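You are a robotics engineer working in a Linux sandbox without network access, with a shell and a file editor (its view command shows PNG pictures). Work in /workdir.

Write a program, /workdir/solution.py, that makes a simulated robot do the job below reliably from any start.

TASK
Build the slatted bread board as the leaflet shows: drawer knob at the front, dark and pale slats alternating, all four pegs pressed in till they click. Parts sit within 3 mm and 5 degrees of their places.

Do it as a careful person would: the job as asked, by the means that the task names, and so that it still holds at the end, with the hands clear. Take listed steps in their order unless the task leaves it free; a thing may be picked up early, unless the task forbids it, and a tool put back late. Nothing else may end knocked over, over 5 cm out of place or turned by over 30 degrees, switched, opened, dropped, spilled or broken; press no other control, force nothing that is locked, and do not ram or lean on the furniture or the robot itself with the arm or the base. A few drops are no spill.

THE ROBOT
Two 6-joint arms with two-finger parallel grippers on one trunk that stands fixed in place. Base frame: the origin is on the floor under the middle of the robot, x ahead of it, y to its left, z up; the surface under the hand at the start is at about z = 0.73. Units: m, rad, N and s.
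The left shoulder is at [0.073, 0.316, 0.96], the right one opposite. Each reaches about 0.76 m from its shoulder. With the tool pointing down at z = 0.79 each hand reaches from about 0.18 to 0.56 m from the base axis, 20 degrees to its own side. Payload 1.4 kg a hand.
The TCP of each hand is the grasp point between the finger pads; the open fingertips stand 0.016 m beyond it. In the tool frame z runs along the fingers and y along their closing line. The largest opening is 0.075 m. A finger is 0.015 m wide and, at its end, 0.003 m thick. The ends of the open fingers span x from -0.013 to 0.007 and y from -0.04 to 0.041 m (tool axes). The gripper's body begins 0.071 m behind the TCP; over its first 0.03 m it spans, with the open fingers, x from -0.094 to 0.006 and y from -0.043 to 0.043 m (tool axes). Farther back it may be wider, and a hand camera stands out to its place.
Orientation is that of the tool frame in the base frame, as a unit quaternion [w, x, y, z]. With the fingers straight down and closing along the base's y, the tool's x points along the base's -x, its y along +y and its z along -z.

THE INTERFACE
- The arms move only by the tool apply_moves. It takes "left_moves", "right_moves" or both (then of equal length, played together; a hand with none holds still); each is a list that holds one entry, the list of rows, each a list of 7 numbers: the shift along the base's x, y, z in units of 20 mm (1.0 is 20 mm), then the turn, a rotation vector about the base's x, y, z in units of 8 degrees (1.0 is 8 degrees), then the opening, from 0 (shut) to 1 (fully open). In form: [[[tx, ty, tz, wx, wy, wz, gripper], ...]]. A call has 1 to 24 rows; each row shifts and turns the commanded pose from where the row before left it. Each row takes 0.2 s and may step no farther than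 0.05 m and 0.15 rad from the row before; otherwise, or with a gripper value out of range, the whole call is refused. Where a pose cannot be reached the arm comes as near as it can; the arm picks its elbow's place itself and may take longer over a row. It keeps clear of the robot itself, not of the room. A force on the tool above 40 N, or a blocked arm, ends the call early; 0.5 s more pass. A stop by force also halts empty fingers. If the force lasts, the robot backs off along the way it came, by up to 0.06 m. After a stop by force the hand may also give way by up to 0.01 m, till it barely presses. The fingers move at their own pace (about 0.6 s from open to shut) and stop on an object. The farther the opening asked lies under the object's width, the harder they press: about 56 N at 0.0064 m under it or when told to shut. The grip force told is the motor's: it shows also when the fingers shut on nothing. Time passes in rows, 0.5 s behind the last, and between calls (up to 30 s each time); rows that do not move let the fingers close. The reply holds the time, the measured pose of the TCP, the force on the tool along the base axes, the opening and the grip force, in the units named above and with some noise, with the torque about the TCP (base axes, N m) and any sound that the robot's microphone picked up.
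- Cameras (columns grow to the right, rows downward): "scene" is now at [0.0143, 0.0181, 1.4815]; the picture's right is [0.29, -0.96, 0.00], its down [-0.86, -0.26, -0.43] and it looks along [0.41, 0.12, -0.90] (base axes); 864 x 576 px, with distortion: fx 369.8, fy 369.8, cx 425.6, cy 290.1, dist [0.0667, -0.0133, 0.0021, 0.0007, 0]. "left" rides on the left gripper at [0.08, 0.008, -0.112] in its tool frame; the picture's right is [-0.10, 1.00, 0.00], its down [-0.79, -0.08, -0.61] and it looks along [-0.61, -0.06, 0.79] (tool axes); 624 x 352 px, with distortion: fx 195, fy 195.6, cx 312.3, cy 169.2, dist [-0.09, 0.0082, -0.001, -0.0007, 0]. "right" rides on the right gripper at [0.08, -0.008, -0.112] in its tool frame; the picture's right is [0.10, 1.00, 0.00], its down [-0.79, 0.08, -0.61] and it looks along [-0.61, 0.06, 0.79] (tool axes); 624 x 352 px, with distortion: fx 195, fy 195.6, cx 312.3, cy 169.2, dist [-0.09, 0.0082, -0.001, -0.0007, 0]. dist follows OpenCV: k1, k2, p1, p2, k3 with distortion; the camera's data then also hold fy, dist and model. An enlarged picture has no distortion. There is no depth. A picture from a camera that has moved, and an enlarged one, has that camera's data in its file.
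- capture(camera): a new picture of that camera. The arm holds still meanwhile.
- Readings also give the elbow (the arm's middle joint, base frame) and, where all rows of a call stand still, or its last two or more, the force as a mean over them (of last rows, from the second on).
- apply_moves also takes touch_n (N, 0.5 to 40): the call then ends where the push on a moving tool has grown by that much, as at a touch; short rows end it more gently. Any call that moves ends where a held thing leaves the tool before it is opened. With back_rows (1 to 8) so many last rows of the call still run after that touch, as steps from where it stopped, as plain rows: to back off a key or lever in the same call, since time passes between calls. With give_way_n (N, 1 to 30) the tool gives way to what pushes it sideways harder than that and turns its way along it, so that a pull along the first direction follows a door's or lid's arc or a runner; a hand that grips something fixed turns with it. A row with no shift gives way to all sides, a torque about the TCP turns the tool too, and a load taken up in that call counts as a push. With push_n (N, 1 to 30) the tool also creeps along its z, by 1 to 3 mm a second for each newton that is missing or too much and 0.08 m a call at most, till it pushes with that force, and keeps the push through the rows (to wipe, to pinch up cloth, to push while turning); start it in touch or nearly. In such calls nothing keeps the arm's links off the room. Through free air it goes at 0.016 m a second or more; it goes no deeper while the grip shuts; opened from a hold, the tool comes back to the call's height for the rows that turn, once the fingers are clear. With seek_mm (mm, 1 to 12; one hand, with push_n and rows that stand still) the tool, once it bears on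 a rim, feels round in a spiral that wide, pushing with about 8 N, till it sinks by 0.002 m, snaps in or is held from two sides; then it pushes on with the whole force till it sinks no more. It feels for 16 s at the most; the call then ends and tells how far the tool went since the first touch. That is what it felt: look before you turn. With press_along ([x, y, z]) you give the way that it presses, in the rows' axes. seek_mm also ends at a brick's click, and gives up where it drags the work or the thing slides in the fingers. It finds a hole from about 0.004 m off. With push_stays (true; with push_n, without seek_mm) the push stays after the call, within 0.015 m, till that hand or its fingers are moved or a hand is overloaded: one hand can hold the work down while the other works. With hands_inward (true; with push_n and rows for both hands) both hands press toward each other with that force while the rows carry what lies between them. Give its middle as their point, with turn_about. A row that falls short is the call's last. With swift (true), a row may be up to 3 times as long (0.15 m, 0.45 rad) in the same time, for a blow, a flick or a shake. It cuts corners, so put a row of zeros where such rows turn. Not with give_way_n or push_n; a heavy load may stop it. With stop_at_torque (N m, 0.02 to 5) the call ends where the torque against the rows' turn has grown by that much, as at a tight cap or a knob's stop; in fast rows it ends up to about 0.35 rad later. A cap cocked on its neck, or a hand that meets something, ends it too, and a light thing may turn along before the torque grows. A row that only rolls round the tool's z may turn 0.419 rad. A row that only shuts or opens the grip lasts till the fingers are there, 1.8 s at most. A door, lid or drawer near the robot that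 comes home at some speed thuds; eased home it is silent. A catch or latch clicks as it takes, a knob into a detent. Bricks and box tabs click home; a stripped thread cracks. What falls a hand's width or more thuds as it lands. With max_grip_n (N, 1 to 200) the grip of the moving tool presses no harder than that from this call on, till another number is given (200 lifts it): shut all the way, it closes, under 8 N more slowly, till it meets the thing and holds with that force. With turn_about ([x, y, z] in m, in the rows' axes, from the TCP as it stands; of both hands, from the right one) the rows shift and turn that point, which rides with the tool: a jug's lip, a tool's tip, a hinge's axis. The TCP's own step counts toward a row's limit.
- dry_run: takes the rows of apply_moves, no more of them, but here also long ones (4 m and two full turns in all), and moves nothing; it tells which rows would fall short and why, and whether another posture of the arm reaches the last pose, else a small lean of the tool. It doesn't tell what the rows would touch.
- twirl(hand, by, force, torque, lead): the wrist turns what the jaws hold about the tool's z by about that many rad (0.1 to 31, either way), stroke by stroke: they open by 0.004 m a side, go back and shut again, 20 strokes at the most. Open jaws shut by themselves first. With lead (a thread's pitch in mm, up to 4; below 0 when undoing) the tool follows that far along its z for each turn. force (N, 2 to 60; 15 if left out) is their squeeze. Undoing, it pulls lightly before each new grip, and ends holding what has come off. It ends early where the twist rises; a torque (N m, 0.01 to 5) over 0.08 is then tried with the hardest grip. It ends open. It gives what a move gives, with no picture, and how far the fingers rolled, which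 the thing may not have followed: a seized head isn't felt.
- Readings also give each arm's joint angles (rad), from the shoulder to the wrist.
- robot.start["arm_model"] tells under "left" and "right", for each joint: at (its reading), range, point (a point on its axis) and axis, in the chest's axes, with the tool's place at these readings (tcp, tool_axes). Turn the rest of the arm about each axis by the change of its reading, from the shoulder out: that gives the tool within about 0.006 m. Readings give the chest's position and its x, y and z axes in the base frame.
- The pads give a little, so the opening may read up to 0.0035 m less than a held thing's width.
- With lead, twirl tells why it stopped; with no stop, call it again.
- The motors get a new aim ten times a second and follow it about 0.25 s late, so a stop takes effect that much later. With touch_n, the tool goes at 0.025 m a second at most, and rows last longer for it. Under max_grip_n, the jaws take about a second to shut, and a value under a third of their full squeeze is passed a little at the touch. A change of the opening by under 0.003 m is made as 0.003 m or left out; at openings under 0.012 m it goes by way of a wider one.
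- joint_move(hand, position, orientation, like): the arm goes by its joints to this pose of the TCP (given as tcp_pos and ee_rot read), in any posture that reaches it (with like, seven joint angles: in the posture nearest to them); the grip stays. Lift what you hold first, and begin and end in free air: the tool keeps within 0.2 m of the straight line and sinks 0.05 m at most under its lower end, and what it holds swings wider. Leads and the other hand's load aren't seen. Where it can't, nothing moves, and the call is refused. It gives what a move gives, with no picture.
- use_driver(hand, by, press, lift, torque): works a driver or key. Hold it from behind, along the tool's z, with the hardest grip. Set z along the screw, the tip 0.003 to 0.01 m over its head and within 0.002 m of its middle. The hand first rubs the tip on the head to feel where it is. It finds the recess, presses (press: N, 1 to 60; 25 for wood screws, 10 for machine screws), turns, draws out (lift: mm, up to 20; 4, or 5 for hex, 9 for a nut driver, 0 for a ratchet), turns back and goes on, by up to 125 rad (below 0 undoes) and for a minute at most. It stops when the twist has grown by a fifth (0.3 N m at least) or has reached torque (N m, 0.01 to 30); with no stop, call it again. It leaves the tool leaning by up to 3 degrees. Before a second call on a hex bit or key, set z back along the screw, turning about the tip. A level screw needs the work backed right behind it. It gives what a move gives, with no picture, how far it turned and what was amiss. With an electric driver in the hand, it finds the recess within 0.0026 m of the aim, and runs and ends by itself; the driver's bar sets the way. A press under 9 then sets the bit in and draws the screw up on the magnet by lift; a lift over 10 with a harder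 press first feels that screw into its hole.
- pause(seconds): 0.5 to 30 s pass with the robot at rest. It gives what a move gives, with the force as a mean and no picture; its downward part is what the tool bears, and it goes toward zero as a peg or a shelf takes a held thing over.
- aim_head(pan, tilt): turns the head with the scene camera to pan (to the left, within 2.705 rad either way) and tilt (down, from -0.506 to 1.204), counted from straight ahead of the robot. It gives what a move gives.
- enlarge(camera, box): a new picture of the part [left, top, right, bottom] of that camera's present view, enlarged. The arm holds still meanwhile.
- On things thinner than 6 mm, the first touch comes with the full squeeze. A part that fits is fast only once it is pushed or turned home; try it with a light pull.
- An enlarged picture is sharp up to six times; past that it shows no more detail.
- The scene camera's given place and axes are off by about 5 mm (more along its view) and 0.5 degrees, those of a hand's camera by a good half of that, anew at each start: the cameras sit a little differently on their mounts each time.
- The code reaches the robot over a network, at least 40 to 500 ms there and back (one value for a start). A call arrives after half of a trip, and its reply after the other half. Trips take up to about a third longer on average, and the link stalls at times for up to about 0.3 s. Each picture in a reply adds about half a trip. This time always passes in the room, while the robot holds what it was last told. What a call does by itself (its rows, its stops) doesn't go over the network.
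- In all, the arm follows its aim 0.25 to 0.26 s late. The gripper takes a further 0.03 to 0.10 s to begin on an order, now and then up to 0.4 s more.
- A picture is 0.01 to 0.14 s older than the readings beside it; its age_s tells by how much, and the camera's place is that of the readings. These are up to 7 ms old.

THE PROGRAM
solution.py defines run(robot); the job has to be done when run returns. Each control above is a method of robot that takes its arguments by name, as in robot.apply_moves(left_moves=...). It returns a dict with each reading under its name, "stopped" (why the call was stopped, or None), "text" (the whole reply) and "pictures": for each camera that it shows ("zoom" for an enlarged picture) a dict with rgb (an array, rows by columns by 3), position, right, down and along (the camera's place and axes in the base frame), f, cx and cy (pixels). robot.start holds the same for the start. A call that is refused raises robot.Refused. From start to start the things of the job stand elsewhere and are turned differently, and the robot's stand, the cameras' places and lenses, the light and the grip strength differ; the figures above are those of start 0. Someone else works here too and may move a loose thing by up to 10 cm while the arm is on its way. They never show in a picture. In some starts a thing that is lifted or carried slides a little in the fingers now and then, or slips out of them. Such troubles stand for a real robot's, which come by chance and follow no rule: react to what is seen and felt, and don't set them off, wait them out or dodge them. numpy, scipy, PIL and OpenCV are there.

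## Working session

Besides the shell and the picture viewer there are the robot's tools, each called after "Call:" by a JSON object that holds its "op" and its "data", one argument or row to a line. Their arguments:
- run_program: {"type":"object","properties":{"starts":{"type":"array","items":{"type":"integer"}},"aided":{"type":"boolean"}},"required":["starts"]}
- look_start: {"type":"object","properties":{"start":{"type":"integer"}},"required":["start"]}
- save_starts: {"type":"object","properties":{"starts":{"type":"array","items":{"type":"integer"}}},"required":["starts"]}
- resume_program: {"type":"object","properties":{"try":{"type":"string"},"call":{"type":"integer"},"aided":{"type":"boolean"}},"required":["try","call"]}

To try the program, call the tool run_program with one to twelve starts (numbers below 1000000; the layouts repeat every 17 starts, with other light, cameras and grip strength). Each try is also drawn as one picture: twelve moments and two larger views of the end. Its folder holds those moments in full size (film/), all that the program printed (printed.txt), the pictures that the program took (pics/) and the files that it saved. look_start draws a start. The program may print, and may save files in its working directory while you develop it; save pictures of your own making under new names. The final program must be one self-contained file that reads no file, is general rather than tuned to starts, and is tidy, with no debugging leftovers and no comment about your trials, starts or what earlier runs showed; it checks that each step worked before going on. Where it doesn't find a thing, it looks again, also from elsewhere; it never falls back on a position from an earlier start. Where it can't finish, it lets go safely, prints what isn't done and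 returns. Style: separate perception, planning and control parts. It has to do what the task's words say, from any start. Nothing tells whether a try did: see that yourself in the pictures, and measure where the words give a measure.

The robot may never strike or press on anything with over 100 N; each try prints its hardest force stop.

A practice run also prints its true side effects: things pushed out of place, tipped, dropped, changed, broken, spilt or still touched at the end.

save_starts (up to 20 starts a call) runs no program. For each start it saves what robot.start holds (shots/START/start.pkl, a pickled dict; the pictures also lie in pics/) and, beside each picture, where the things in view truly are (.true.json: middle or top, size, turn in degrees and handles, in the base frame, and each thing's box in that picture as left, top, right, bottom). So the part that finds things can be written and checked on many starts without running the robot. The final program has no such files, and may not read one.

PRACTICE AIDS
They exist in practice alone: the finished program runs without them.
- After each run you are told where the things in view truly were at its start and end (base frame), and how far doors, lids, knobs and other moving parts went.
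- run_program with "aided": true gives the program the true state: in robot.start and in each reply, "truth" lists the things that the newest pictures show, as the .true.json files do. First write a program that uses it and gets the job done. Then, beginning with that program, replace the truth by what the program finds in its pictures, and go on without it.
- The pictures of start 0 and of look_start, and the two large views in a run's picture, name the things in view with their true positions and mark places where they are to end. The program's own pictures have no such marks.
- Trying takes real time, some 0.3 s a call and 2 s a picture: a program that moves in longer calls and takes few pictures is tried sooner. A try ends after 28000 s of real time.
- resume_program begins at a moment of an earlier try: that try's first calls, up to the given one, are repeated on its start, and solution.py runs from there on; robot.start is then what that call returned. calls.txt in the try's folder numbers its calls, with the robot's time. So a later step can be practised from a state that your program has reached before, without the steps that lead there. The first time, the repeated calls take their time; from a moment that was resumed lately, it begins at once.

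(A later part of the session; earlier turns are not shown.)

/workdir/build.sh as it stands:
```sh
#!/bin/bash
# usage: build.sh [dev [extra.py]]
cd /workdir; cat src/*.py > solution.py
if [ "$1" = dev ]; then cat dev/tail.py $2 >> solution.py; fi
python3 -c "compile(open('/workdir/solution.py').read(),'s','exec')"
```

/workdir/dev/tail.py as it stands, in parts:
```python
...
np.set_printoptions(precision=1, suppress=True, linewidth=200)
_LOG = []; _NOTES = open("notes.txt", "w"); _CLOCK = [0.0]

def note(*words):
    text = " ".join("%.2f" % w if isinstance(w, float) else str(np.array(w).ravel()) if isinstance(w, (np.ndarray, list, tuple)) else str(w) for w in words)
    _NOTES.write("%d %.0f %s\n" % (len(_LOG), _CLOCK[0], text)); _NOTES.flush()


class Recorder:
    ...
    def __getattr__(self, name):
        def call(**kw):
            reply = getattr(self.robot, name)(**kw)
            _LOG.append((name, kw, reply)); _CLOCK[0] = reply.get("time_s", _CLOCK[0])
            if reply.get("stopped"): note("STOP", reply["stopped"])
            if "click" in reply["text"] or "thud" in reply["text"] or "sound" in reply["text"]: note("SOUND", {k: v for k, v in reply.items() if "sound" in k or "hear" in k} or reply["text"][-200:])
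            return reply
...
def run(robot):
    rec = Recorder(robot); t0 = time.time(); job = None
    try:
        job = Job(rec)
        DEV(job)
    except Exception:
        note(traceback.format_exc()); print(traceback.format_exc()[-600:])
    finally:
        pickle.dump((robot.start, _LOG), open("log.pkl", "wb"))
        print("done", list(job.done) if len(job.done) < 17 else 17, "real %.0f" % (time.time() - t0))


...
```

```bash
            corner = np.array([side * half[0], end * half[1], 0])
            ways.append(np.array([
                goal @ axes @ pose(corner + np.array([side * across, end * along, gate.rim + up]) * MM)
                @ turn(x=-end * pitch * DEG) @ turn(y=side * roll * DEG) @ pose(-corner) @ inverse(axes)
                for across, along, up, pitch, roll in gate.stages]))
        return max(ways, key=lambda way: hand.model.room(way @ inverse(part.local)).min())

    def sight(self, hand, host, close):
        """Measures the load, and what it is to go into."""
        part, box = hand.load, WIDE_VIEW
        if close:
            ends = carry(part.T, ends_of(part))
            near = ends[np.linalg.norm(ends - hand.camera.T[:3, 3], axis=1).argmin()]
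            if part.kind == "drawer":
                near = near + part.T[:3, :3] @ (0, -0.08, 0)
            around = np.array(list(itertools.product((-0.02, 0.02), (-0.02, 0.02), (-0.015, 0.015))))
            box = self.eyes.close_box(hand, np.vstack([near + around, hand.frame.T[:3, 3]]))
        view = self.eyes.look(hand, box)
        if not self.eyes.find_part(hand, view, host, leeway(host, 0.7 if close else 2, 0.15 if close else 0.5)):
            raise Setback("the %s isn't where it was" % host.kind)
        self.eyes.find_load(hand, view, spread((1.2, 0.3, 0.8), (0.3, 0.7, 0.25)))

    def insert(self, hand, host, seat, gates):
        """Brings the load through its gates to a seat, which is given in the host's frame."""
        part = hand.load
        self.travel(hand, shifted(self.way_in(hand, host.T @ seat, gates[0])[0], UP * 14 * MM)
                    @ inverse(part.local))
        self.sight(hand, host, False)
        for gate in gates:
            for attempt in range(3):
                start = self.way_in(hand, host.T @ seat, gate)[0]
                if gate is gates[0] or attempt:
                    self.bring(hand, shifted(start, UP * 2.5 * MM), 1.2 * MM, 2)
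                    self.sight(hand, host, True)
                goal = host.T @ seat
                way = self.way_in(hand, goal, gate)
                self.bring(hand, way[0], 0.6 * MM, 3)
                note("aimed", miss_of(part, way[0]) / MM)
                if len(way) == 1 or self.pass_gate(hand, goal, gate, way):
                    break
                hand.trace([shifted(hand.aim, UP * 10 * MM)])
            else:
                raise Setback("the %s didn't go in" % part.kind)
        if part.kind == "drawer":
            self.lead(hand, [shifted(goal, UP * 1.5 * MM)], 6 * MM)
            self.bring(hand, shifted(goal, UP * 1.5 * MM), 1.0 * MM, 1)
        self.lead(hand, [shifted(goal, UP * (-1.0 if part.kind == "keeper" else -2.0) * MM)], 5 * MM)
        note("home", miss_of(part, goal) / MM)
        if miss_of(part, goal)[:, 2].max() > (8 if part.kind == "peg" else 3.5) * MM:
            raise Setback("the %s didn't go right in" % part.kind)

    def pass_gate(self, hand, goal, gate, way):
        """Leads the load through a gate, and feels about for it if the load bears on the rim."""
        part, low = hand.load, way[-1]
        self.lead(hand, way[1:], 2.5 * MM)
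        for radius in (1.2 * MM, 2.2 * MM, 3.2 * MM, None):
            miss = miss_of(part, goal)
            note("gate", (miss - UP * gate.rim * MM) / MM)
            if miss[:, 2].max() < (gate.rim + 0.5 * gate.stages[-1][2]) * MM:
                return True
            if radius:
                middle = carry(goal, ends_of(part)).mean(0)
                self.lead(hand, [pose(middle + radius * np.array([np.cos(a), np.sin(a), 0]))
                                 @ turn(z=radius / 0.15 * np.sin(2.5 * a)) @ pose(-middle) @ low
                                 for a in np.arange(12) * np.pi / 3] + [low], 4 * MM)
        return False

    def put_in(self, hand, seat):
        """Fits the load to the board, lets go of it and measures where it lies."""
        part, base = hand.load, self.table.base
        self.insert(hand, base, seat, GATES[part.kind])
        self.let_go(hand, base)
        part.local = seat.copy()
        if part.kind == "peg":
            view = self.eyes.look(hand, without=[part])
            part.local[2, 3] -= 0.5 * PEG_SHORT * MM
            self.eyes.find_part(hand, view, part, spread((0.5, 0.5, 7), 0.01))
            note("peg z", part.local[2, 3] / MM)

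    # -- sliding and pressing -------------------------------------------------

    def slide(self, move, body, goal, tolerance):
        """Grips a part and slides the body that it belongs to over what it rests on."""
        hand = move.hand
        self.grip(move)
        hold, level = inverse(body.T) @ hand.frame.T, body.T[2, 3]
        target = shifted(goal @ hold, UP * -3 * MM)
        for _ in range(4):
            hand.trace([target])
            body.put(hand.frame.T @ inverse(hold))
            miss = offset(goal, body.T)
            note("slid", miss / spread(1, 1))
            if np.linalg.norm(miss[:2]) < tolerance and abs(miss[5]) < 2.5 * DEG:
                break
            target = flat_pose(*goal[:2, 3], 0, -miss[5]) @ pose(np.r_[-body.T[:2, 3], 0]) @ target
        body.put(flat_pose(*body.T[:2, 3], level, yaw_of(body.T)))
        hand.trace([shifted(body.T @ hold, UP * -MM)])
        hand.set_opening((GRIPS[move.part.kind].width + 12) * MM)
        hand.go(shifted(hand.aim, UP * HOVER), 15 * MM)

    def press(self, peg):
        """Presses a peg's head with the shut fingertips till it clicks; tells if it did."""
        base = self.table.base
        hand, T = self.planner.press_for(peg)
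        self.engage(hand)
        hold = inverse(peg.T) @ T
        hand.opening = 0.0
        self.travel(hand, shifted(T, UP * 25 * MM))
        for height in (6 * MM, 2 * MM):
            view = self.eyes.look(hand)
            self.eyes.find_part(hand, view, base, leeway(base, 2, 0.5))
            self.eyes.find_part(hand, view, peg, spread((0.5, 0.5, 3), 0.01))
            hand.settle(shifted(peg.T @ hold, UP * height), FINGERTIP[None], 0.8 * MM, 3)
        start, clicked = hand.frame.T, False
        note("press", hand.side, angle_between(-T[:3, 2], UP) / DEG, peg.local[2, 3] / MM)
        for force in (8, 14, 20, 26, 30):
            hand.play([None] * 10, push_n=force, press_along=[0, 0, -1])
            note("pressed", force, carry(inverse(base.T) @ hand.frame.T, FINGERTIP) / MM,
                 offset(start, hand.frame.T)[3:] / DEG, hand.reply[hand.side + "_wrist_force"])
            clicked = "click" in hand.reply["text"]
            if clicked:
                break
        hand.go(shifted(start, UP * 15 * MM), 10 * MM)
        view = self.eyes.look(hand, without=[peg])
        self.eyes.find_part(hand, view, peg, spread((0.5, 0.5, 5), 0.01))
        note("peg z", peg.local[2, 3] / MM)
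        return clicked


E
cat > /workdir/src/70_job.py <<'E'
# ---------------------------------------------------------------------------
# The job
# ---------------------------------------------------------------------------

# seats: the poses, in the base's frame, in which a part may be left at this place
Place = namedtuple("Place", "name kind seats")


def place(name, kind, xyz, yaws):
    return Place(name, kind, np.array([flat_pose(*np.array(xyz) * MM, yaw * DEG) for yaw in yaws]))


RAIL_TOP = BASE_TOP + RAIL_HEIGHT
SLAT_Z = RAIL_TOP - NOTCH_DEPTH
PEG_Z = RAIL_TOP + KEEPER_HEIGHT - PEG_SHAFT
SIDES = (("right", 1), ("left", -1))
STEPS = [
    [place(side + " rail", "rail", (s * RAIL_X, 0, BASE_TOP), [90 + 90 * s]) for side, s in SIDES],
    [place("back rail", "back", (0, BACK_Y, BASE_TOP), (90, -90))],
    [place("drawer", "drawer", (0, -1, BASE_TOP), [0])],
    [place("dark slat %d" % (k + 4), "dark", (0, k * NOTCH_PITCH, SLAT_Z), (90, -90)) for k in (3, 1, -1, -3)],
    [place("pale slat %d" % (k + 4), "pale", (0, k * NOTCH_PITCH, SLAT_Z), (90, -90)) for k in (2, 0, -2)],
    [place(side + " keeper", "keeper", (s * RAIL_X, 0, RAIL_TOP), (0, 180)) for side, s in SIDES],
    [place("%s %s peg" % (end, side), "peg", (s * RAIL_X, e * HOLE_Y, PEG_Z + PEG_SHORT), range(0, 360, 10))
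     for end, e in (("back", 1), ("front", -1)) for side, s in SIDES],
]
PATIENCE = 14


def note(*words):
    pass


class Job:
    def __init__(self, robot):
        self.robot = robot
        self.hands = [Hand(robot, side) for side in ("left", "right")]
        self.table = Table()
        self.eyes = Eyes(robot, self.hands, self.table)
        self.planner = Planner(self.hands, self.table)
        self.skills = Skills(self.hands, self.table, self.eyes, self.planner)
        self.done, self.checked, self.clicked = {}, set(), set()

    def take_stock(self):
        """Clears the hands away and brings the model of the table up to date."""
        for hand in self.hands:
            self.skills.withdraw(hand)
        if self.table.base is None:
            self.eyes.aim_head(0.15, 1.1)
            if not self.eyes.first_survey():
                raise Setback("the mats or the base weren't found")
            return
        if not self.eyes.view_table(whole=True):
            raise Setback("the board wasn't found")
        self.check_parts()
        self.eyes.survey()

    def check_parts(self):
        """Measures the parts fitted lately; those that aren't in their places count as loose again."""
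        all_well = True
        for spot in itertools.chain(*STEPS):
            part = self.done.get(spot.name)
            if part is None or spot.name in self.checked:
                continue
            seat = part.T
            share = self.eyes.stray_of(part)
            miss = np.linalg.norm(miss_of(part, seat), axis=1).max()
            if share > 0.5 and miss < (1.8 if part.kind == "keeper" else 2.5) * MM:
                self.checked.add(spot.name)
                if part.kind not in ("keeper", "drawer"):
                    part.put(seat)
                continue
            all_well = False
            del self.done[spot.name]
            part.ride_on(None)
        return all_well

    def fill(self, spots):
        """Takes a part to one of these places, or to where it can be taken better."""
        table, planner, skills = self.table, self.planner, self.skills
        parts = sorted(table.loose(spots[0].kind), key=lambda b: b.centre[0])
        options = [(planner.move_for(parts, table.base.T @ s.seats), s) for s in spots]
        options = [o for o in options if o[0]]
        if not options:
            raise Setback("no way was found to fit the " + spots[0].name)
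        move, spot = max(options, key=lambda o: o[0].cost)
        hand, part, rest = move.hand, move.part, move.rest
        note("MOVE", spot.name, hand.side, move.cost, move.roll, rest is not None)
        skills.take(move)
        goals = table.base.T @ spot.seats
        k = planner.goal_for(hand, part, goals) if rest is None else None
        if k is not None:
            skills.put_in(hand, spot.seats[k])
            self.done[spot.name] = part
        elif rest is not None:
            skills.put_down(hand, rest)
        else:
            raise Setback("the %s can't be fitted as it is held" % part.kind)

    def draw_board_near(self):
        """Slides the board toward the robot, by a rail, till both arms can work on all of it."""
        table, base = self.table, self.table.base
        mats = table.of_kind("mat")
        front = min(mat.corners[:, 0].min() for mat in mats)
        heading = np.mean([yaw_of(mat.T) for mat in mats])
        middle = np.mean([mat.T[:2, 3] for mat in mats], 0)
        x = max(0.39, front + 0.085)
        goal = flat_pose(x, middle[1] + (x - middle[0]) * np.tan(heading), TABLE_Z, heading - np.pi / 2)
        way = offset(base.T, goal)
        if abs(way[1]) < 15 * MM and abs(way[5]) < 7 * DEG:
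            return
        moves = [self.planner.direct(rail, (goal @ rail.local)[None]) for rail in table.of_kind("rail")]
        move = min((m for m in moves if m), key=lambda m: m.cost)
        note("DRAG", move.hand.side, move.cost, way / spread(1, 1))
        self.skills.slide(move, base, goal, 8 * MM)

    def inspect(self):
        for hand in self.hands:
            self.skills.park(hand)
        if not (self.eyes.view_table(whole=False) and self.check_parts()):
            raise Setback("a part isn't in its place")

    def build(self):
        for number, step in enumerate(STEPS):
            if all(spot.name in self.checked for spot in step):
                continue
            if number == 1:
                self.draw_board_near()
                self.inspect()
            for _ in range(3 * len(step)):
                spots = [s for s in step if s.name not in self.done]
                if spots:
                    self.fill(spots if number == 0 else spots[:1])
            if any(spot.name not in self.done for spot in step):
                raise Setback("a part couldn't be brought to its place")
            self.inspect()
        for spot in STEPS[-1]:
            if spot.name not in self.clicked and self.skills.press(self.done[spot.name]):
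                self.clicked.add(spot.name)
        self.inspect()

    def work(self):
        for _ in range(PATIENCE):
            try:
                self.take_stock()
                self.build()
                return
            except (Setback, self.robot.Refused) as setback:
                note("SETBACK", setback)


def run(robot):
    Job(robot).work()
E
cat > t16.py <<'E'
from lib import *
class R: pass
def load_map(run):
    L=pickle.load(open(f'/workdir/runs/{run}/log.pkl','rb')); r=R()
    if run.startswith('005'): r.start=L[0][1]; tiles=[x['pictures']['zoom'] for t,x in L if t=='tile']
    else: r.start=L[0]; tiles=[x['pictures']['zoom'] for n,k,x in L[1] if n=='enlarge' and k['camera']=='scene'][1:5]
    job=Job(r); tb=job.table
    cam,views,B,f=survey_tiles(tiles,False)
    tb.bodies=B; tb.base=tb.of_kind('base')[0]; tb.bound(); tb.add_racks()
    return job
def desc(m):
    G=m.grasp; return f'{m.hand.side} cost {m.cost:.1f} roll {m.roll} tilt {angle_between(-(m.part.T@G)[:3,2],UP)/DEG:.0f} pitch {angle_between(-G[:3,2],UP)/DEG:.0f}'
if __name__=='__main__':
  for s in sys.argv[1:]:
    job=load_map(s); P=job.planner; tb=job.table
    print(s,tb.base.centre,[round(b.T[2,2]) for b in tb.of_kind('peg')])
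    for n,step in enumerate(STEPS):
        if n==1:
            mats=tb.of_kind('mat'); front=min(m.corners[:,0].min() for m in mats); mid=np.mean([m.T[:2,3] for m in mats],0)
            goal=flat_pose(max(0.39,front+0.085),mid[1],TABLE_Z,-np.pi/2)
            tb.base.put(goal)
        for spot in step:
            if n<6:
                b=tb.loose(spot.kind)
                if b: b[0].parent=tb.base; b[0].local=spot.seats[0].copy()
                continue
            for _ in range(3):
                t=time.time(); goals=tb.base.T@spot.seats
                m=P.move_for(sorted(tb.loose(spot.kind),key=lambda b:b.centre[0]),goals)
                if m is None: print('  ',spot.name,'NONE'); break
                print('  ',spot.name,desc(m),'' if m.rest is None else f'REST {m.rest[:3,3]} {yaw_of(m.rest)/DEG:.0f}',f'{time.time()-t:.1f}s',end=' ')
                if m.rest is None:
                    m.part.parent=tb.base; m.part.local=pose((0,0,-0.012))@spot.seats[0]
                    h,T=P.press_for(m.part); print('press',h.side,round(angle_between(-T[:3,2],UP)/DEG)); break
                m.part.put(m.rest); print()
E
python3 t16.py 005_start13 005_start10 008_start0 008_start2 008_start7 008_start12
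```

```text
005_start13 [ 0.55 -0.02  0.74] [1, 1, 1, 1]
   back right peg right cost 0.8 roll 0 tilt 30 pitch 30  0.3s press right 0
   back left peg left cost 0.1 roll 0 tilt 15 pitch 15  0.2s press left 0
   front right peg left cost 0.0 roll 0 tilt 15 pitch 15  0.1s press right 0
   front left peg left cost 0.7 roll 0 tilt 25 pitch 25  0.1s press left 0
005_start10 [0.48 0.03 0.74] [1, 0, 0, 0]
   back right peg left cost 0.8 roll 0 tilt 30 pitch 30  0.4s press right 0
   back left peg left cost 1.8 roll 0 tilt 35 pitch 50  0.3s press left 0
   front right peg left cost 2.8 roll 0 tilt 45 pitch 40  0.2s press left 0
   front left peg left cost 2.8 roll 0 tilt 45 pitch 40  0.1s press left 0
008_start0 [0.46 0.19 0.74] [1, 1, 1, 0]
   back right peg left cost 0.0 roll 0 tilt 15 pitch 15  0.3s press left 0
   back left peg left cost 0.0 roll 0 tilt 15 pitch 15  0.4s press left 0
   front right peg left cost 0.0 roll 0 tilt 15 pitch 15  0.2s press left 0
   front left peg left cost 3.5 roll 0 tilt 30 pitch 55  0.1s press left 0
008_start2 [0.45 0.04 0.74] [1, 1, 0, 0]
   back right peg left cost 0.8 roll 0 tilt 30 pitch 30  0.3s press right 0
   back left peg left cost 0.0 roll 0 tilt 15 pitch 15  0.3s press left 0
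   front right peg left cost 3.0 roll 0 tilt 35 pitch 50  0.4s press left 0
   front left peg left cost 10.9 roll 0 tilt 10 pitch 75 REST [0.24 0.14 0.73] 165 4.1s 
   front left peg left cost 1.8 roll 0 tilt 35 pitch 50  0.1s press left 0
008_start7 [0.51 0.14 0.74] [1, 1, 0, 0]
   back right peg left cost 0.2 roll 0 tilt 15 pitch 15  0.4s press left 0
   back left peg left cost 0.0 roll 0 tilt 15 pitch 15  0.3s press left 0
   front right peg NONE
   front left peg NONE
008_start12 [0.46 0.07 0.74] [1, 1, 0, 0]
   back right peg left cost 0.5 roll 0 tilt 25 pitch 25  0.2s press right 0
   back left peg left cost 0.0 roll 0 tilt 15 pitch 15  0.2s press left 0
   front right peg left cost 1.8 roll 0 tilt 35 pitch 50  0.2s press left 0
   front left peg NONE
```

```bash
cd /workdir && python3 - <<'E'
s=open('dev/tail.py').read()
s=s.replace("            reply = getattr(self.robot, name)(**kw)\n","            if time.time() - _T0 > LIMIT: raise RuntimeError('dev time limit')\n            reply = getattr(self.robot, name)(**kw)\n")
s=s.replace("_LOG = [];","LIMIT = 2700; _T0 = time.time(); _LOG = [];")
s=s.replace('note("STOP", reply["stopped"])','note("STOP", reply["stopped"][:90])')
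s=s.replace('print(traceback.format_exc()[-600:])','print(traceback.format_exc()[-200:])')
s=s.replace('''print("done", list(job.done) if len(job.done) < 17 else 17, "real %.0f" % (time.time() - t0))''','''print("done", len(job.done), "clicked", len(job.clicked), "real %.0f" % (time.time() - t0))''')
s+="\nPATIENCE = 5\n"
open('dev/tail.py','w').write(s)
E
./build.sh dev
```

```text
(no output)
```

Call:
{"op": "run_program", "data": {
  "starts": [0,2,10,13,4,5]
}}

```text
start 0: the program ran to its end; ended at 96 s after 72 calls; force stops 0; side effects: none; picture: runs/009_start0/film.png
truly, at the start (base frame, m): bread board base middle [0.461, 0.191, 0.741], turned -89.0 degrees; notched rail middle [0.347, -0.002, 0.755], turned -92.0 degrees; notched rail middle [0.345, -0.068, 0.755], turned -92.0 degrees; back rail middle [0.548, 0.52, 0.755], turned -90.0 degrees; crumb drawer middle [0.34, -0.2, 0.755], turned -92.0 degrees; dark slat middle [0.258, 0.52, 0.752], turned -90.0 degrees; pale slat middle [0.422, 0.52, 0.752], turned -90.0 degrees; dark slat middle [0.299, 0.52, 0.752], turned -90.0 degrees; pale slat middle [0.34, 0.52, 0.752], turned -90.0 degrees; dark slat middle [0.381, 0.52, 0.752], turned -90.0 degrees; pale slat middle [0.504, 0.52, 0.752], turned -90.0 degrees; dark slat middle [0.463, 0.52, 0.752], turned -90.0 degrees; keeper strip middle [0.489, -0.135, 0.75], turned -2.0 degrees; keeper strip middle [0.539, -0.136, 0.75], turned -2.0 degrees; locking peg middle [0.28, 0.36, 0.769], turned -90.0 degrees; locking peg middle [0.35, 0.36, 0.769], turned -90.0 degrees
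truly, at the end (base frame, m): bread board base middle [0.461, 0.191, 0.741], turned -89.0 degrees; notched rail middle [0.343, -0.028, 0.75], turned 40.0 degrees; notched rail middle [0.462, 0.103, 0.761], turned 91.0 degrees; back rail middle [0.548, 0.52, 0.755], turned -90.0 degrees; crumb drawer middle [0.34, -0.2, 0.755], turned -92.0 degrees; dark slat middle [0.258, 0.52, 0.752], turned -90.0 degrees; pale slat middle [0.422, 0.52, 0.752], turned -90.0 degrees; dark slat middle [0.299, 0.52, 0.752], turned -90.0 degrees; pale slat middle [0.34, 0.52, 0.752], turned -90.0 degrees; dark slat middle [0.381, 0.52, 0.752], turned -90.0 degrees; pale slat middle [0.504, 0.52, 0.752], turned -90.0 degrees; dark slat middle [0.463, 0.52, 0.752], turned -90.0 degrees; keeper strip middle [0.489, -0.135, 0.75], turned -2.0 degrees; keeper strip middle [0.539, -0.136, 0.75], turned -2.0 degrees; locking peg middle [0.28, 0.36, 0.769], turned -90.0 degrees; locking peg middle [0.35, 0.36, 0.769], turned -90.0 degrees
done 1 clicked 0 real 253

start 2: the program ran to its end; ended at 758 s after 460 calls; force stops 0; side effects: none; picture: runs/009_start2/film.png
truly, at the start (base frame, m): bread board base middle [0.447, 0.026, 0.741], turned -90.0 degrees; notched rail middle [0.348, -0.138, 0.755], turned -90.0 degrees; notched rail middle [0.332, -0.212, 0.755], turned -90.0 degrees; back rail middle [0.548, 0.37, 0.755], turned -90.0 degrees; crumb drawer middle [0.332, -0.344, 0.755], turned -90.0 degrees; dark slat middle [0.258, 0.37, 0.752], turned -90.0 degrees; pale slat middle [0.422, 0.37, 0.752], turned -90.0 degrees; dark slat middle [0.299, 0.37, 0.752], turned -90.0 degrees; pale slat middle [0.34, 0.37, 0.752], turned -90.0 degrees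; dark slat middle [0.381, 0.37, 0.752], turned -90.0 degrees; pale slat middle [0.504, 0.37, 0.752], turned -90.0 degrees; dark slat middle [0.463, 0.37, 0.752], turned -90.0 degrees; keeper strip middle [0.478, -0.274, 0.75], turned 0.0 degrees; keeper strip middle [0.528, -0.273, 0.75], turned 0.0 degrees; locking peg middle [0.262, 0.207, 0.744], turned -62.0 degrees; locking peg middle [0.35, 0.21, 0.769], turned -90.0 degrees
truly, at the end (base frame, m): bread board base middle [0.399, 0.02, 0.741], turned -89.0 degrees; notched rail middle [0.397, 0.109, 0.761], turned -89.0 degrees; notched rail middle [0.401, -0.068, 0.761], turned 92.0 degrees; back rail middle [0.501, 0.023, 0.761], turned 92.0 degrees; crumb drawer middle [0.379, 0.021, 0.761], turned -88.0 degrees; dark slat middle [0.476, 0.023, 0.772], turned 91.0 degrees; pale slat middle [0.399, 0.021, 0.772], turned -89.0 degrees; dark slat middle [0.425, 0.022, 0.772], turned -89.0 degrees; pale slat middle [0.451, 0.023, 0.772], turned -88.0 degrees; dark slat middle [0.373, 0.021, 0.772], turned -89.0 degrees; pale slat middle [0.347, 0.02, 0.772], turned -88.0 degrees; dark slat middle [0.321, 0.019, 0.772], turned -89.0 degrees; keeper strip middle [0.402, -0.067, 0.782], turned -89.0 degrees; keeper strip middle [0.397, 0.108, 0.782], turned -88.0 degrees; locking peg middle [0.263, 0.207, 0.744], turned 5.0 degrees; locking peg middle [0.499, -0.065, 0.791], turned -179.0 degrees
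done 13 clicked 0 real 1950

start 10: the program ran to its end; ended at 513 s after 291 calls; force stops 0; side effects: none; picture: runs/009_start10/film.png
truly, at the start (base frame, m): bread board base middle [0.489, 0.031, 0.741], turned -92.0 degrees; notched rail middle [0.378, -0.142, 0.755], turned -90.0 degrees; notched rail middle [0.377, -0.208, 0.755], turned -90.0 degrees; back rail middle [0.598, 0.37, 0.755], turned -90.0 degrees; crumb drawer middle [0.377, -0.34, 0.755], turned -90.0 degrees; dark slat middle [0.308, 0.37, 0.752], turned -90.0 degrees; pale slat middle [0.472, 0.37, 0.752], turned -90.0 degrees; dark slat middle [0.349, 0.37, 0.752], turned -90.0 degrees; pale slat middle [0.39, 0.37, 0.752], turned -90.0 degrees; dark slat middle [0.431, 0.37, 0.752], turned -90.0 degrees; pale slat middle [0.554, 0.37, 0.752], turned -90.0 degrees; dark slat middle [0.513, 0.37, 0.752], turned -90.0 degrees; keeper strip middle [0.523, -0.27, 0.75], turned 0.0 degrees; keeper strip middle [0.573, -0.27, 0.75], turned 0.0 degrees; locking peg middle [0.352, 0.191, 0.744], turned -83.0 degrees; locking peg middle [0.397, 0.195, 0.744], turned -10.0 degrees
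truly, at the end (base frame, m): bread board base middle [0.404, 0.024, 0.741], turned -89.0 degrees; notched rail middle [0.407, -0.064, 0.761], turned 91.0 degrees; notched rail middle [0.402, 0.112, 0.761], turned -89.0 degrees; back rail middle [0.506, 0.027, 0.761], turned 91.0 degrees; crumb drawer middle [0.384, 0.023, 0.761], turned -89.0 degrees; dark slat middle [0.482, 0.025, 0.779], turned 91.0 degrees; pale slat middle [0.472, 0.37, 0.752], turned -90.0 degrees; dark slat middle [0.348, 0.369, 0.752], turned -90.0 degrees; pale slat middle [0.39, 0.37, 0.752], turned -90.0 degrees; dark slat middle [0.431, 0.37, 0.752], turned -90.0 degrees; pale slat middle [0.554, 0.37, 0.752], turned -90.0 degrees; dark slat middle [0.513, 0.37, 0.752], turned -90.0 degrees; keeper strip middle [0.523, -0.27, 0.75], turned 0.0 degrees; keeper strip middle [0.573, -0.27, 0.75], turned 0.0 degrees; locking peg middle [0.353, 0.191, 0.744], turned -16.0 degrees; locking peg middle [0.397, 0.196, 0.744], turned 56.0 degrees
done 4 clicked 0 real 1323

start 13: the program ran to its end; ended at 160 s after 102 calls; force stops 0; side effects: none; picture: runs/009_start13/film.png
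truly, at the start (base frame, m): bread board base middle [0.544, -0.02, 0.741], turned -82.0 degrees; notched rail middle [0.431, -0.205, 0.755], turned -86.0 degrees; notched rail middle [0.435, -0.271, 0.755], turned -86.0 degrees; back rail middle [0.649, 0.331, 0.755], turned -89.0 degrees; crumb drawer middle [0.444, -0.403, 0.755], turned -86.0 degrees; dark slat middle [0.359, 0.325, 0.752], turned -89.0 degrees; pale slat middle [0.523, 0.329, 0.752], turned -89.0 degrees; dark slat middle [0.4, 0.326, 0.752], turned -89.0 degrees; pale slat middle [0.441, 0.327, 0.752], turned -89.0 degrees; dark slat middle [0.482, 0.328, 0.752], turned -89.0 degrees; pale slat middle [0.605, 0.33, 0.752], turned -89.0 degrees; dark slat middle [0.564, 0.329, 0.752], turned -89.0 degrees; keeper strip middle [0.585, -0.323, 0.75], turned 4.0 degrees; keeper strip middle [0.635, -0.32, 0.75], turned 4.0 degrees; locking peg middle [0.385, 0.165, 0.769], turned -89.0 degrees; locking peg middle [0.455, 0.167, 0.769], turned -89.0 degrees
truly, at the end (base frame, m): bread board base middle [0.544, -0.02, 0.741], turned -82.0 degrees; notched rail middle [0.557, -0.109, 0.766], turned 97.0 degrees; notched rail middle [0.53, 0.067, 0.761], turned -82.0 degrees; back rail middle [0.649, 0.331, 0.755], turned -89.0 degrees; crumb drawer middle [0.444, -0.403, 0.755], turned -86.0 degrees; dark slat middle [0.359, 0.325, 0.752], turned -89.0 degrees; pale slat middle [0.523, 0.329, 0.752], turned -89.0 degrees; dark slat middle [0.4, 0.326, 0.752], turned -89.0 degrees; pale slat middle [0.441, 0.327, 0.752], turned -89.0 degrees; dark slat middle [0.482, 0.328, 0.752], turned -89.0 degrees; pale slat middle [0.605, 0.33, 0.752], turned -89.0 degrees; dark slat middle [0.564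, 0.329, 0.752], turned -89.0 degrees; keeper strip middle [0.585, -0.323, 0.75], turned 4.0 degrees; keeper strip middle [0.635, -0.32, 0.75], turned 4.0 degrees; locking peg middle [0.385, 0.165, 0.769], turned -89.0 degrees; locking peg middle [0.455, 0.167, 0.769], turned -89.0 degrees
done 1 clicked 0 real 424

start 4: the program ran to its end; ended at 741 s after 405 calls; force stops 0; side effects: crumb peg is still touched; crumb peg does not stay where it was left; picture: runs/009_start4/film.png
truly, at the start (base frame, m): bread board base middle [0.502, 0.183, 0.741], turned -89.0 degrees; notched rail middle [0.289, 0.087, 0.753], turned 3.0 degrees; notched rail middle [0.401, -0.052, 0.755], turned -91.0 degrees; back rail middle [0.598, 0.52, 0.755], turned -90.0 degrees; crumb drawer middle [0.377, -0.19, 0.755], turned -70.0 degrees; dark slat middle [0.308, 0.52, 0.752], turned -90.0 degrees; pale slat middle [0.478, 0.568, 0.751], turned -95.0 degrees; dark slat middle [0.349, 0.52, 0.752], turned -90.0 degrees; pale slat middle [0.39, 0.52, 0.752], turned -90.0 degrees; dark slat middle [0.431, 0.52, 0.752], turned -90.0 degrees; pale slat middle [0.554, 0.52, 0.752], turned -90.0 degrees; dark slat middle [0.513, 0.52, 0.752], turned -90.0 degrees; keeper strip middle [0.546, -0.117, 0.75], turned -1.0 degrees; keeper strip middle [0.596, -0.118, 0.75], turned -1.0 degrees; locking peg middle [0.33, 0.36, 0.769], turned -90.0 degrees; locking peg middle [0.4, 0.36, 0.769], turned -90.0 degrees
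truly, at the end (base frame, m): bread board base middle [0.394, 0.178, 0.741], turned -89.0 degrees; notched rail middle [0.395, 0.09, 0.761], turned 91.0 degrees; notched rail middle [0.393, 0.267, 0.761], turned -89.0 degrees; back rail middle [0.496, 0.179, 0.761], turned 91.0 degrees; crumb drawer middle [0.375, 0.179, 0.761], turned -89.0 degrees; dark slat middle [0.472, 0.179, 0.772], turned -89.0 degrees; pale slat middle [0.394, 0.179, 0.772], turned 91.0 degrees; dark slat middle [0.42, 0.178, 0.772], turned -89.0 degrees; pale slat middle [0.446, 0.178, 0.772], turned -89.0 degrees; dark slat middle [0.367, 0.177, 0.772], turned -89.0 degrees; pale slat middle [0.342, 0.179, 0.772], turned -90.0 degrees; dark slat middle [0.316, 0.178, 0.772], turned 91.0 degrees; keeper strip middle [0.395, 0.092, 0.783], turned -90.0 degrees; keeper strip middle [0.395, 0.265, 0.798], turned 90.0 degrees; locking peg middle [0.493, 0.092, 0.79], turned -130.0 degrees; locking peg middle [0.504, 0.263, 0.807], turned -89.0 degrees
done 14 clicked 0 real 1919

start 5: the program ran to its end; ended at 508 s after 274 calls; force stops 0; side effects: none; picture: runs/009_start5/film.png
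truly, at the start (base frame, m): bread board base middle [0.482, 0.036, 0.741], turned -89.0 degrees; notched rail middle [0.383, -0.166, 0.755], turned -86.0 degrees; notched rail middle [0.388, -0.231, 0.755], turned -86.0 degrees; back rail middle [0.598, 0.37, 0.755], turned -90.0 degrees; crumb drawer middle [0.386, -0.355, 0.755], turned 91.0 degrees; dark slat middle [0.308, 0.37, 0.752], turned -90.0 degrees; pale slat middle [0.472, 0.37, 0.752], turned -90.0 degrees; dark slat middle [0.349, 0.37, 0.752], turned -90.0 degrees; pale slat middle [0.39, 0.37, 0.752], turned -90.0 degrees; dark slat middle [0.431, 0.37, 0.752], turned -90.0 degrees; pale slat middle [0.554, 0.37, 0.752], turned -90.0 degrees; dark slat middle [0.513, 0.37, 0.752], turned -90.0 degrees; keeper strip middle [0.538, -0.282, 0.75], turned 4.0 degrees; keeper strip middle [0.588, -0.278, 0.75], turned 4.0 degrees; locking peg middle [0.33, 0.21, 0.769], turned -90.0 degrees; locking peg middle [0.4, 0.21, 0.769], turned -90.0 degrees
truly, at the end (base frame, m): bread board base middle [0.394, 0.016, 0.741], turned -86.0 degrees; notched rail middle [0.4, -0.072, 0.761], turned 94.0 degrees; notched rail middle [0.388, 0.105, 0.761], turned -86.0 degrees; back rail middle [0.496, 0.023, 0.761], turned 94.0 degrees; crumb drawer middle [0.373, 0.014, 0.761], turned -86.0 degrees; dark slat middle [0.471, 0.022, 0.779], turned 94.0 degrees; pale slat middle [0.472, 0.37, 0.752], turned -90.0 degrees; dark slat middle [0.42, 0.019, 0.772], turned -86.0 degrees; pale slat middle [0.39, 0.37, 0.752], turned -90.0 degrees; dark slat middle [0.369, 0.015, 0.772], turned -86.0 degrees; pale slat middle [0.554, 0.37, 0.752], turned -90.0 degrees; dark slat middle [0.512, 0.371, 0.752],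 turned -90.0 degrees; keeper strip middle [0.538, -0.282, 0.75], turned 4.0 degrees; keeper strip middle [0.588, -0.278, 0.75], turned 4.0 degrees; locking peg middle [0.33, 0.21, 0.769], turned -90.0 degrees; locking peg middle [0.4, 0.21, 0.769], turned -90.0 degrees
done 6 clicked 0 real 1223
```

```bash
cd /workdir; ls; wc -l src/*.py dev/*.py; ls runs | tail -20
```

```text
bak
build.sh
dev
pics
runs
shots
solution.py
src
start0
tmp
   105 src/00_head.py
   169 src/10_shapes.py
   334 src/20_fit.py
   298 src/25_find.py
    69 src/27_table.py
   106 src/30_arm.py
   283 src/40_plan.py
   130 src/50_control.py
   183 src/55_eyes.py
   309 src/60_skills.py
   153 src/70_job.py
     6 dev/ed.py
    40 dev/exp_common.py
    20 dev/geo1.py
     8 dev/geo2.py
    61 dev/lib.py
    20 dev/pics.py
    33 dev/replay.py
    13 dev/t1.py
    14 dev/t10.py
    16 dev/t11.py
    10 dev/t12.py
    43 dev/t13.py
    13 dev/t14.py
     7 dev/t15.py
    35 dev/t16.py
     5 dev/t17.py
    23 dev/t18.py
    21 dev/t19.py
    20 dev/t2.py
    14 dev/t20.py
     7 dev/t21.py
    21 dev/t22.py
    14 dev/t23.py
    14 dev/t24.py
    10 dev/t3.py
    12 dev/t4.py
    28 dev/t5.py
     6 dev/t6.py
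    27 dev/t7.py
    43 dev/t8.py
     8 dev/t9.py
    44 dev/tail.py
  2795 total
003_start0
004_start0
005_start10
005_start11
005_start13
005_start4
006_start2
007_start12
007_start2
007_start7
008_start0
008_start12
008_start2
008_start7
009_start0
009_start10
009_start13
009_start2
009_start4
009_start5
```

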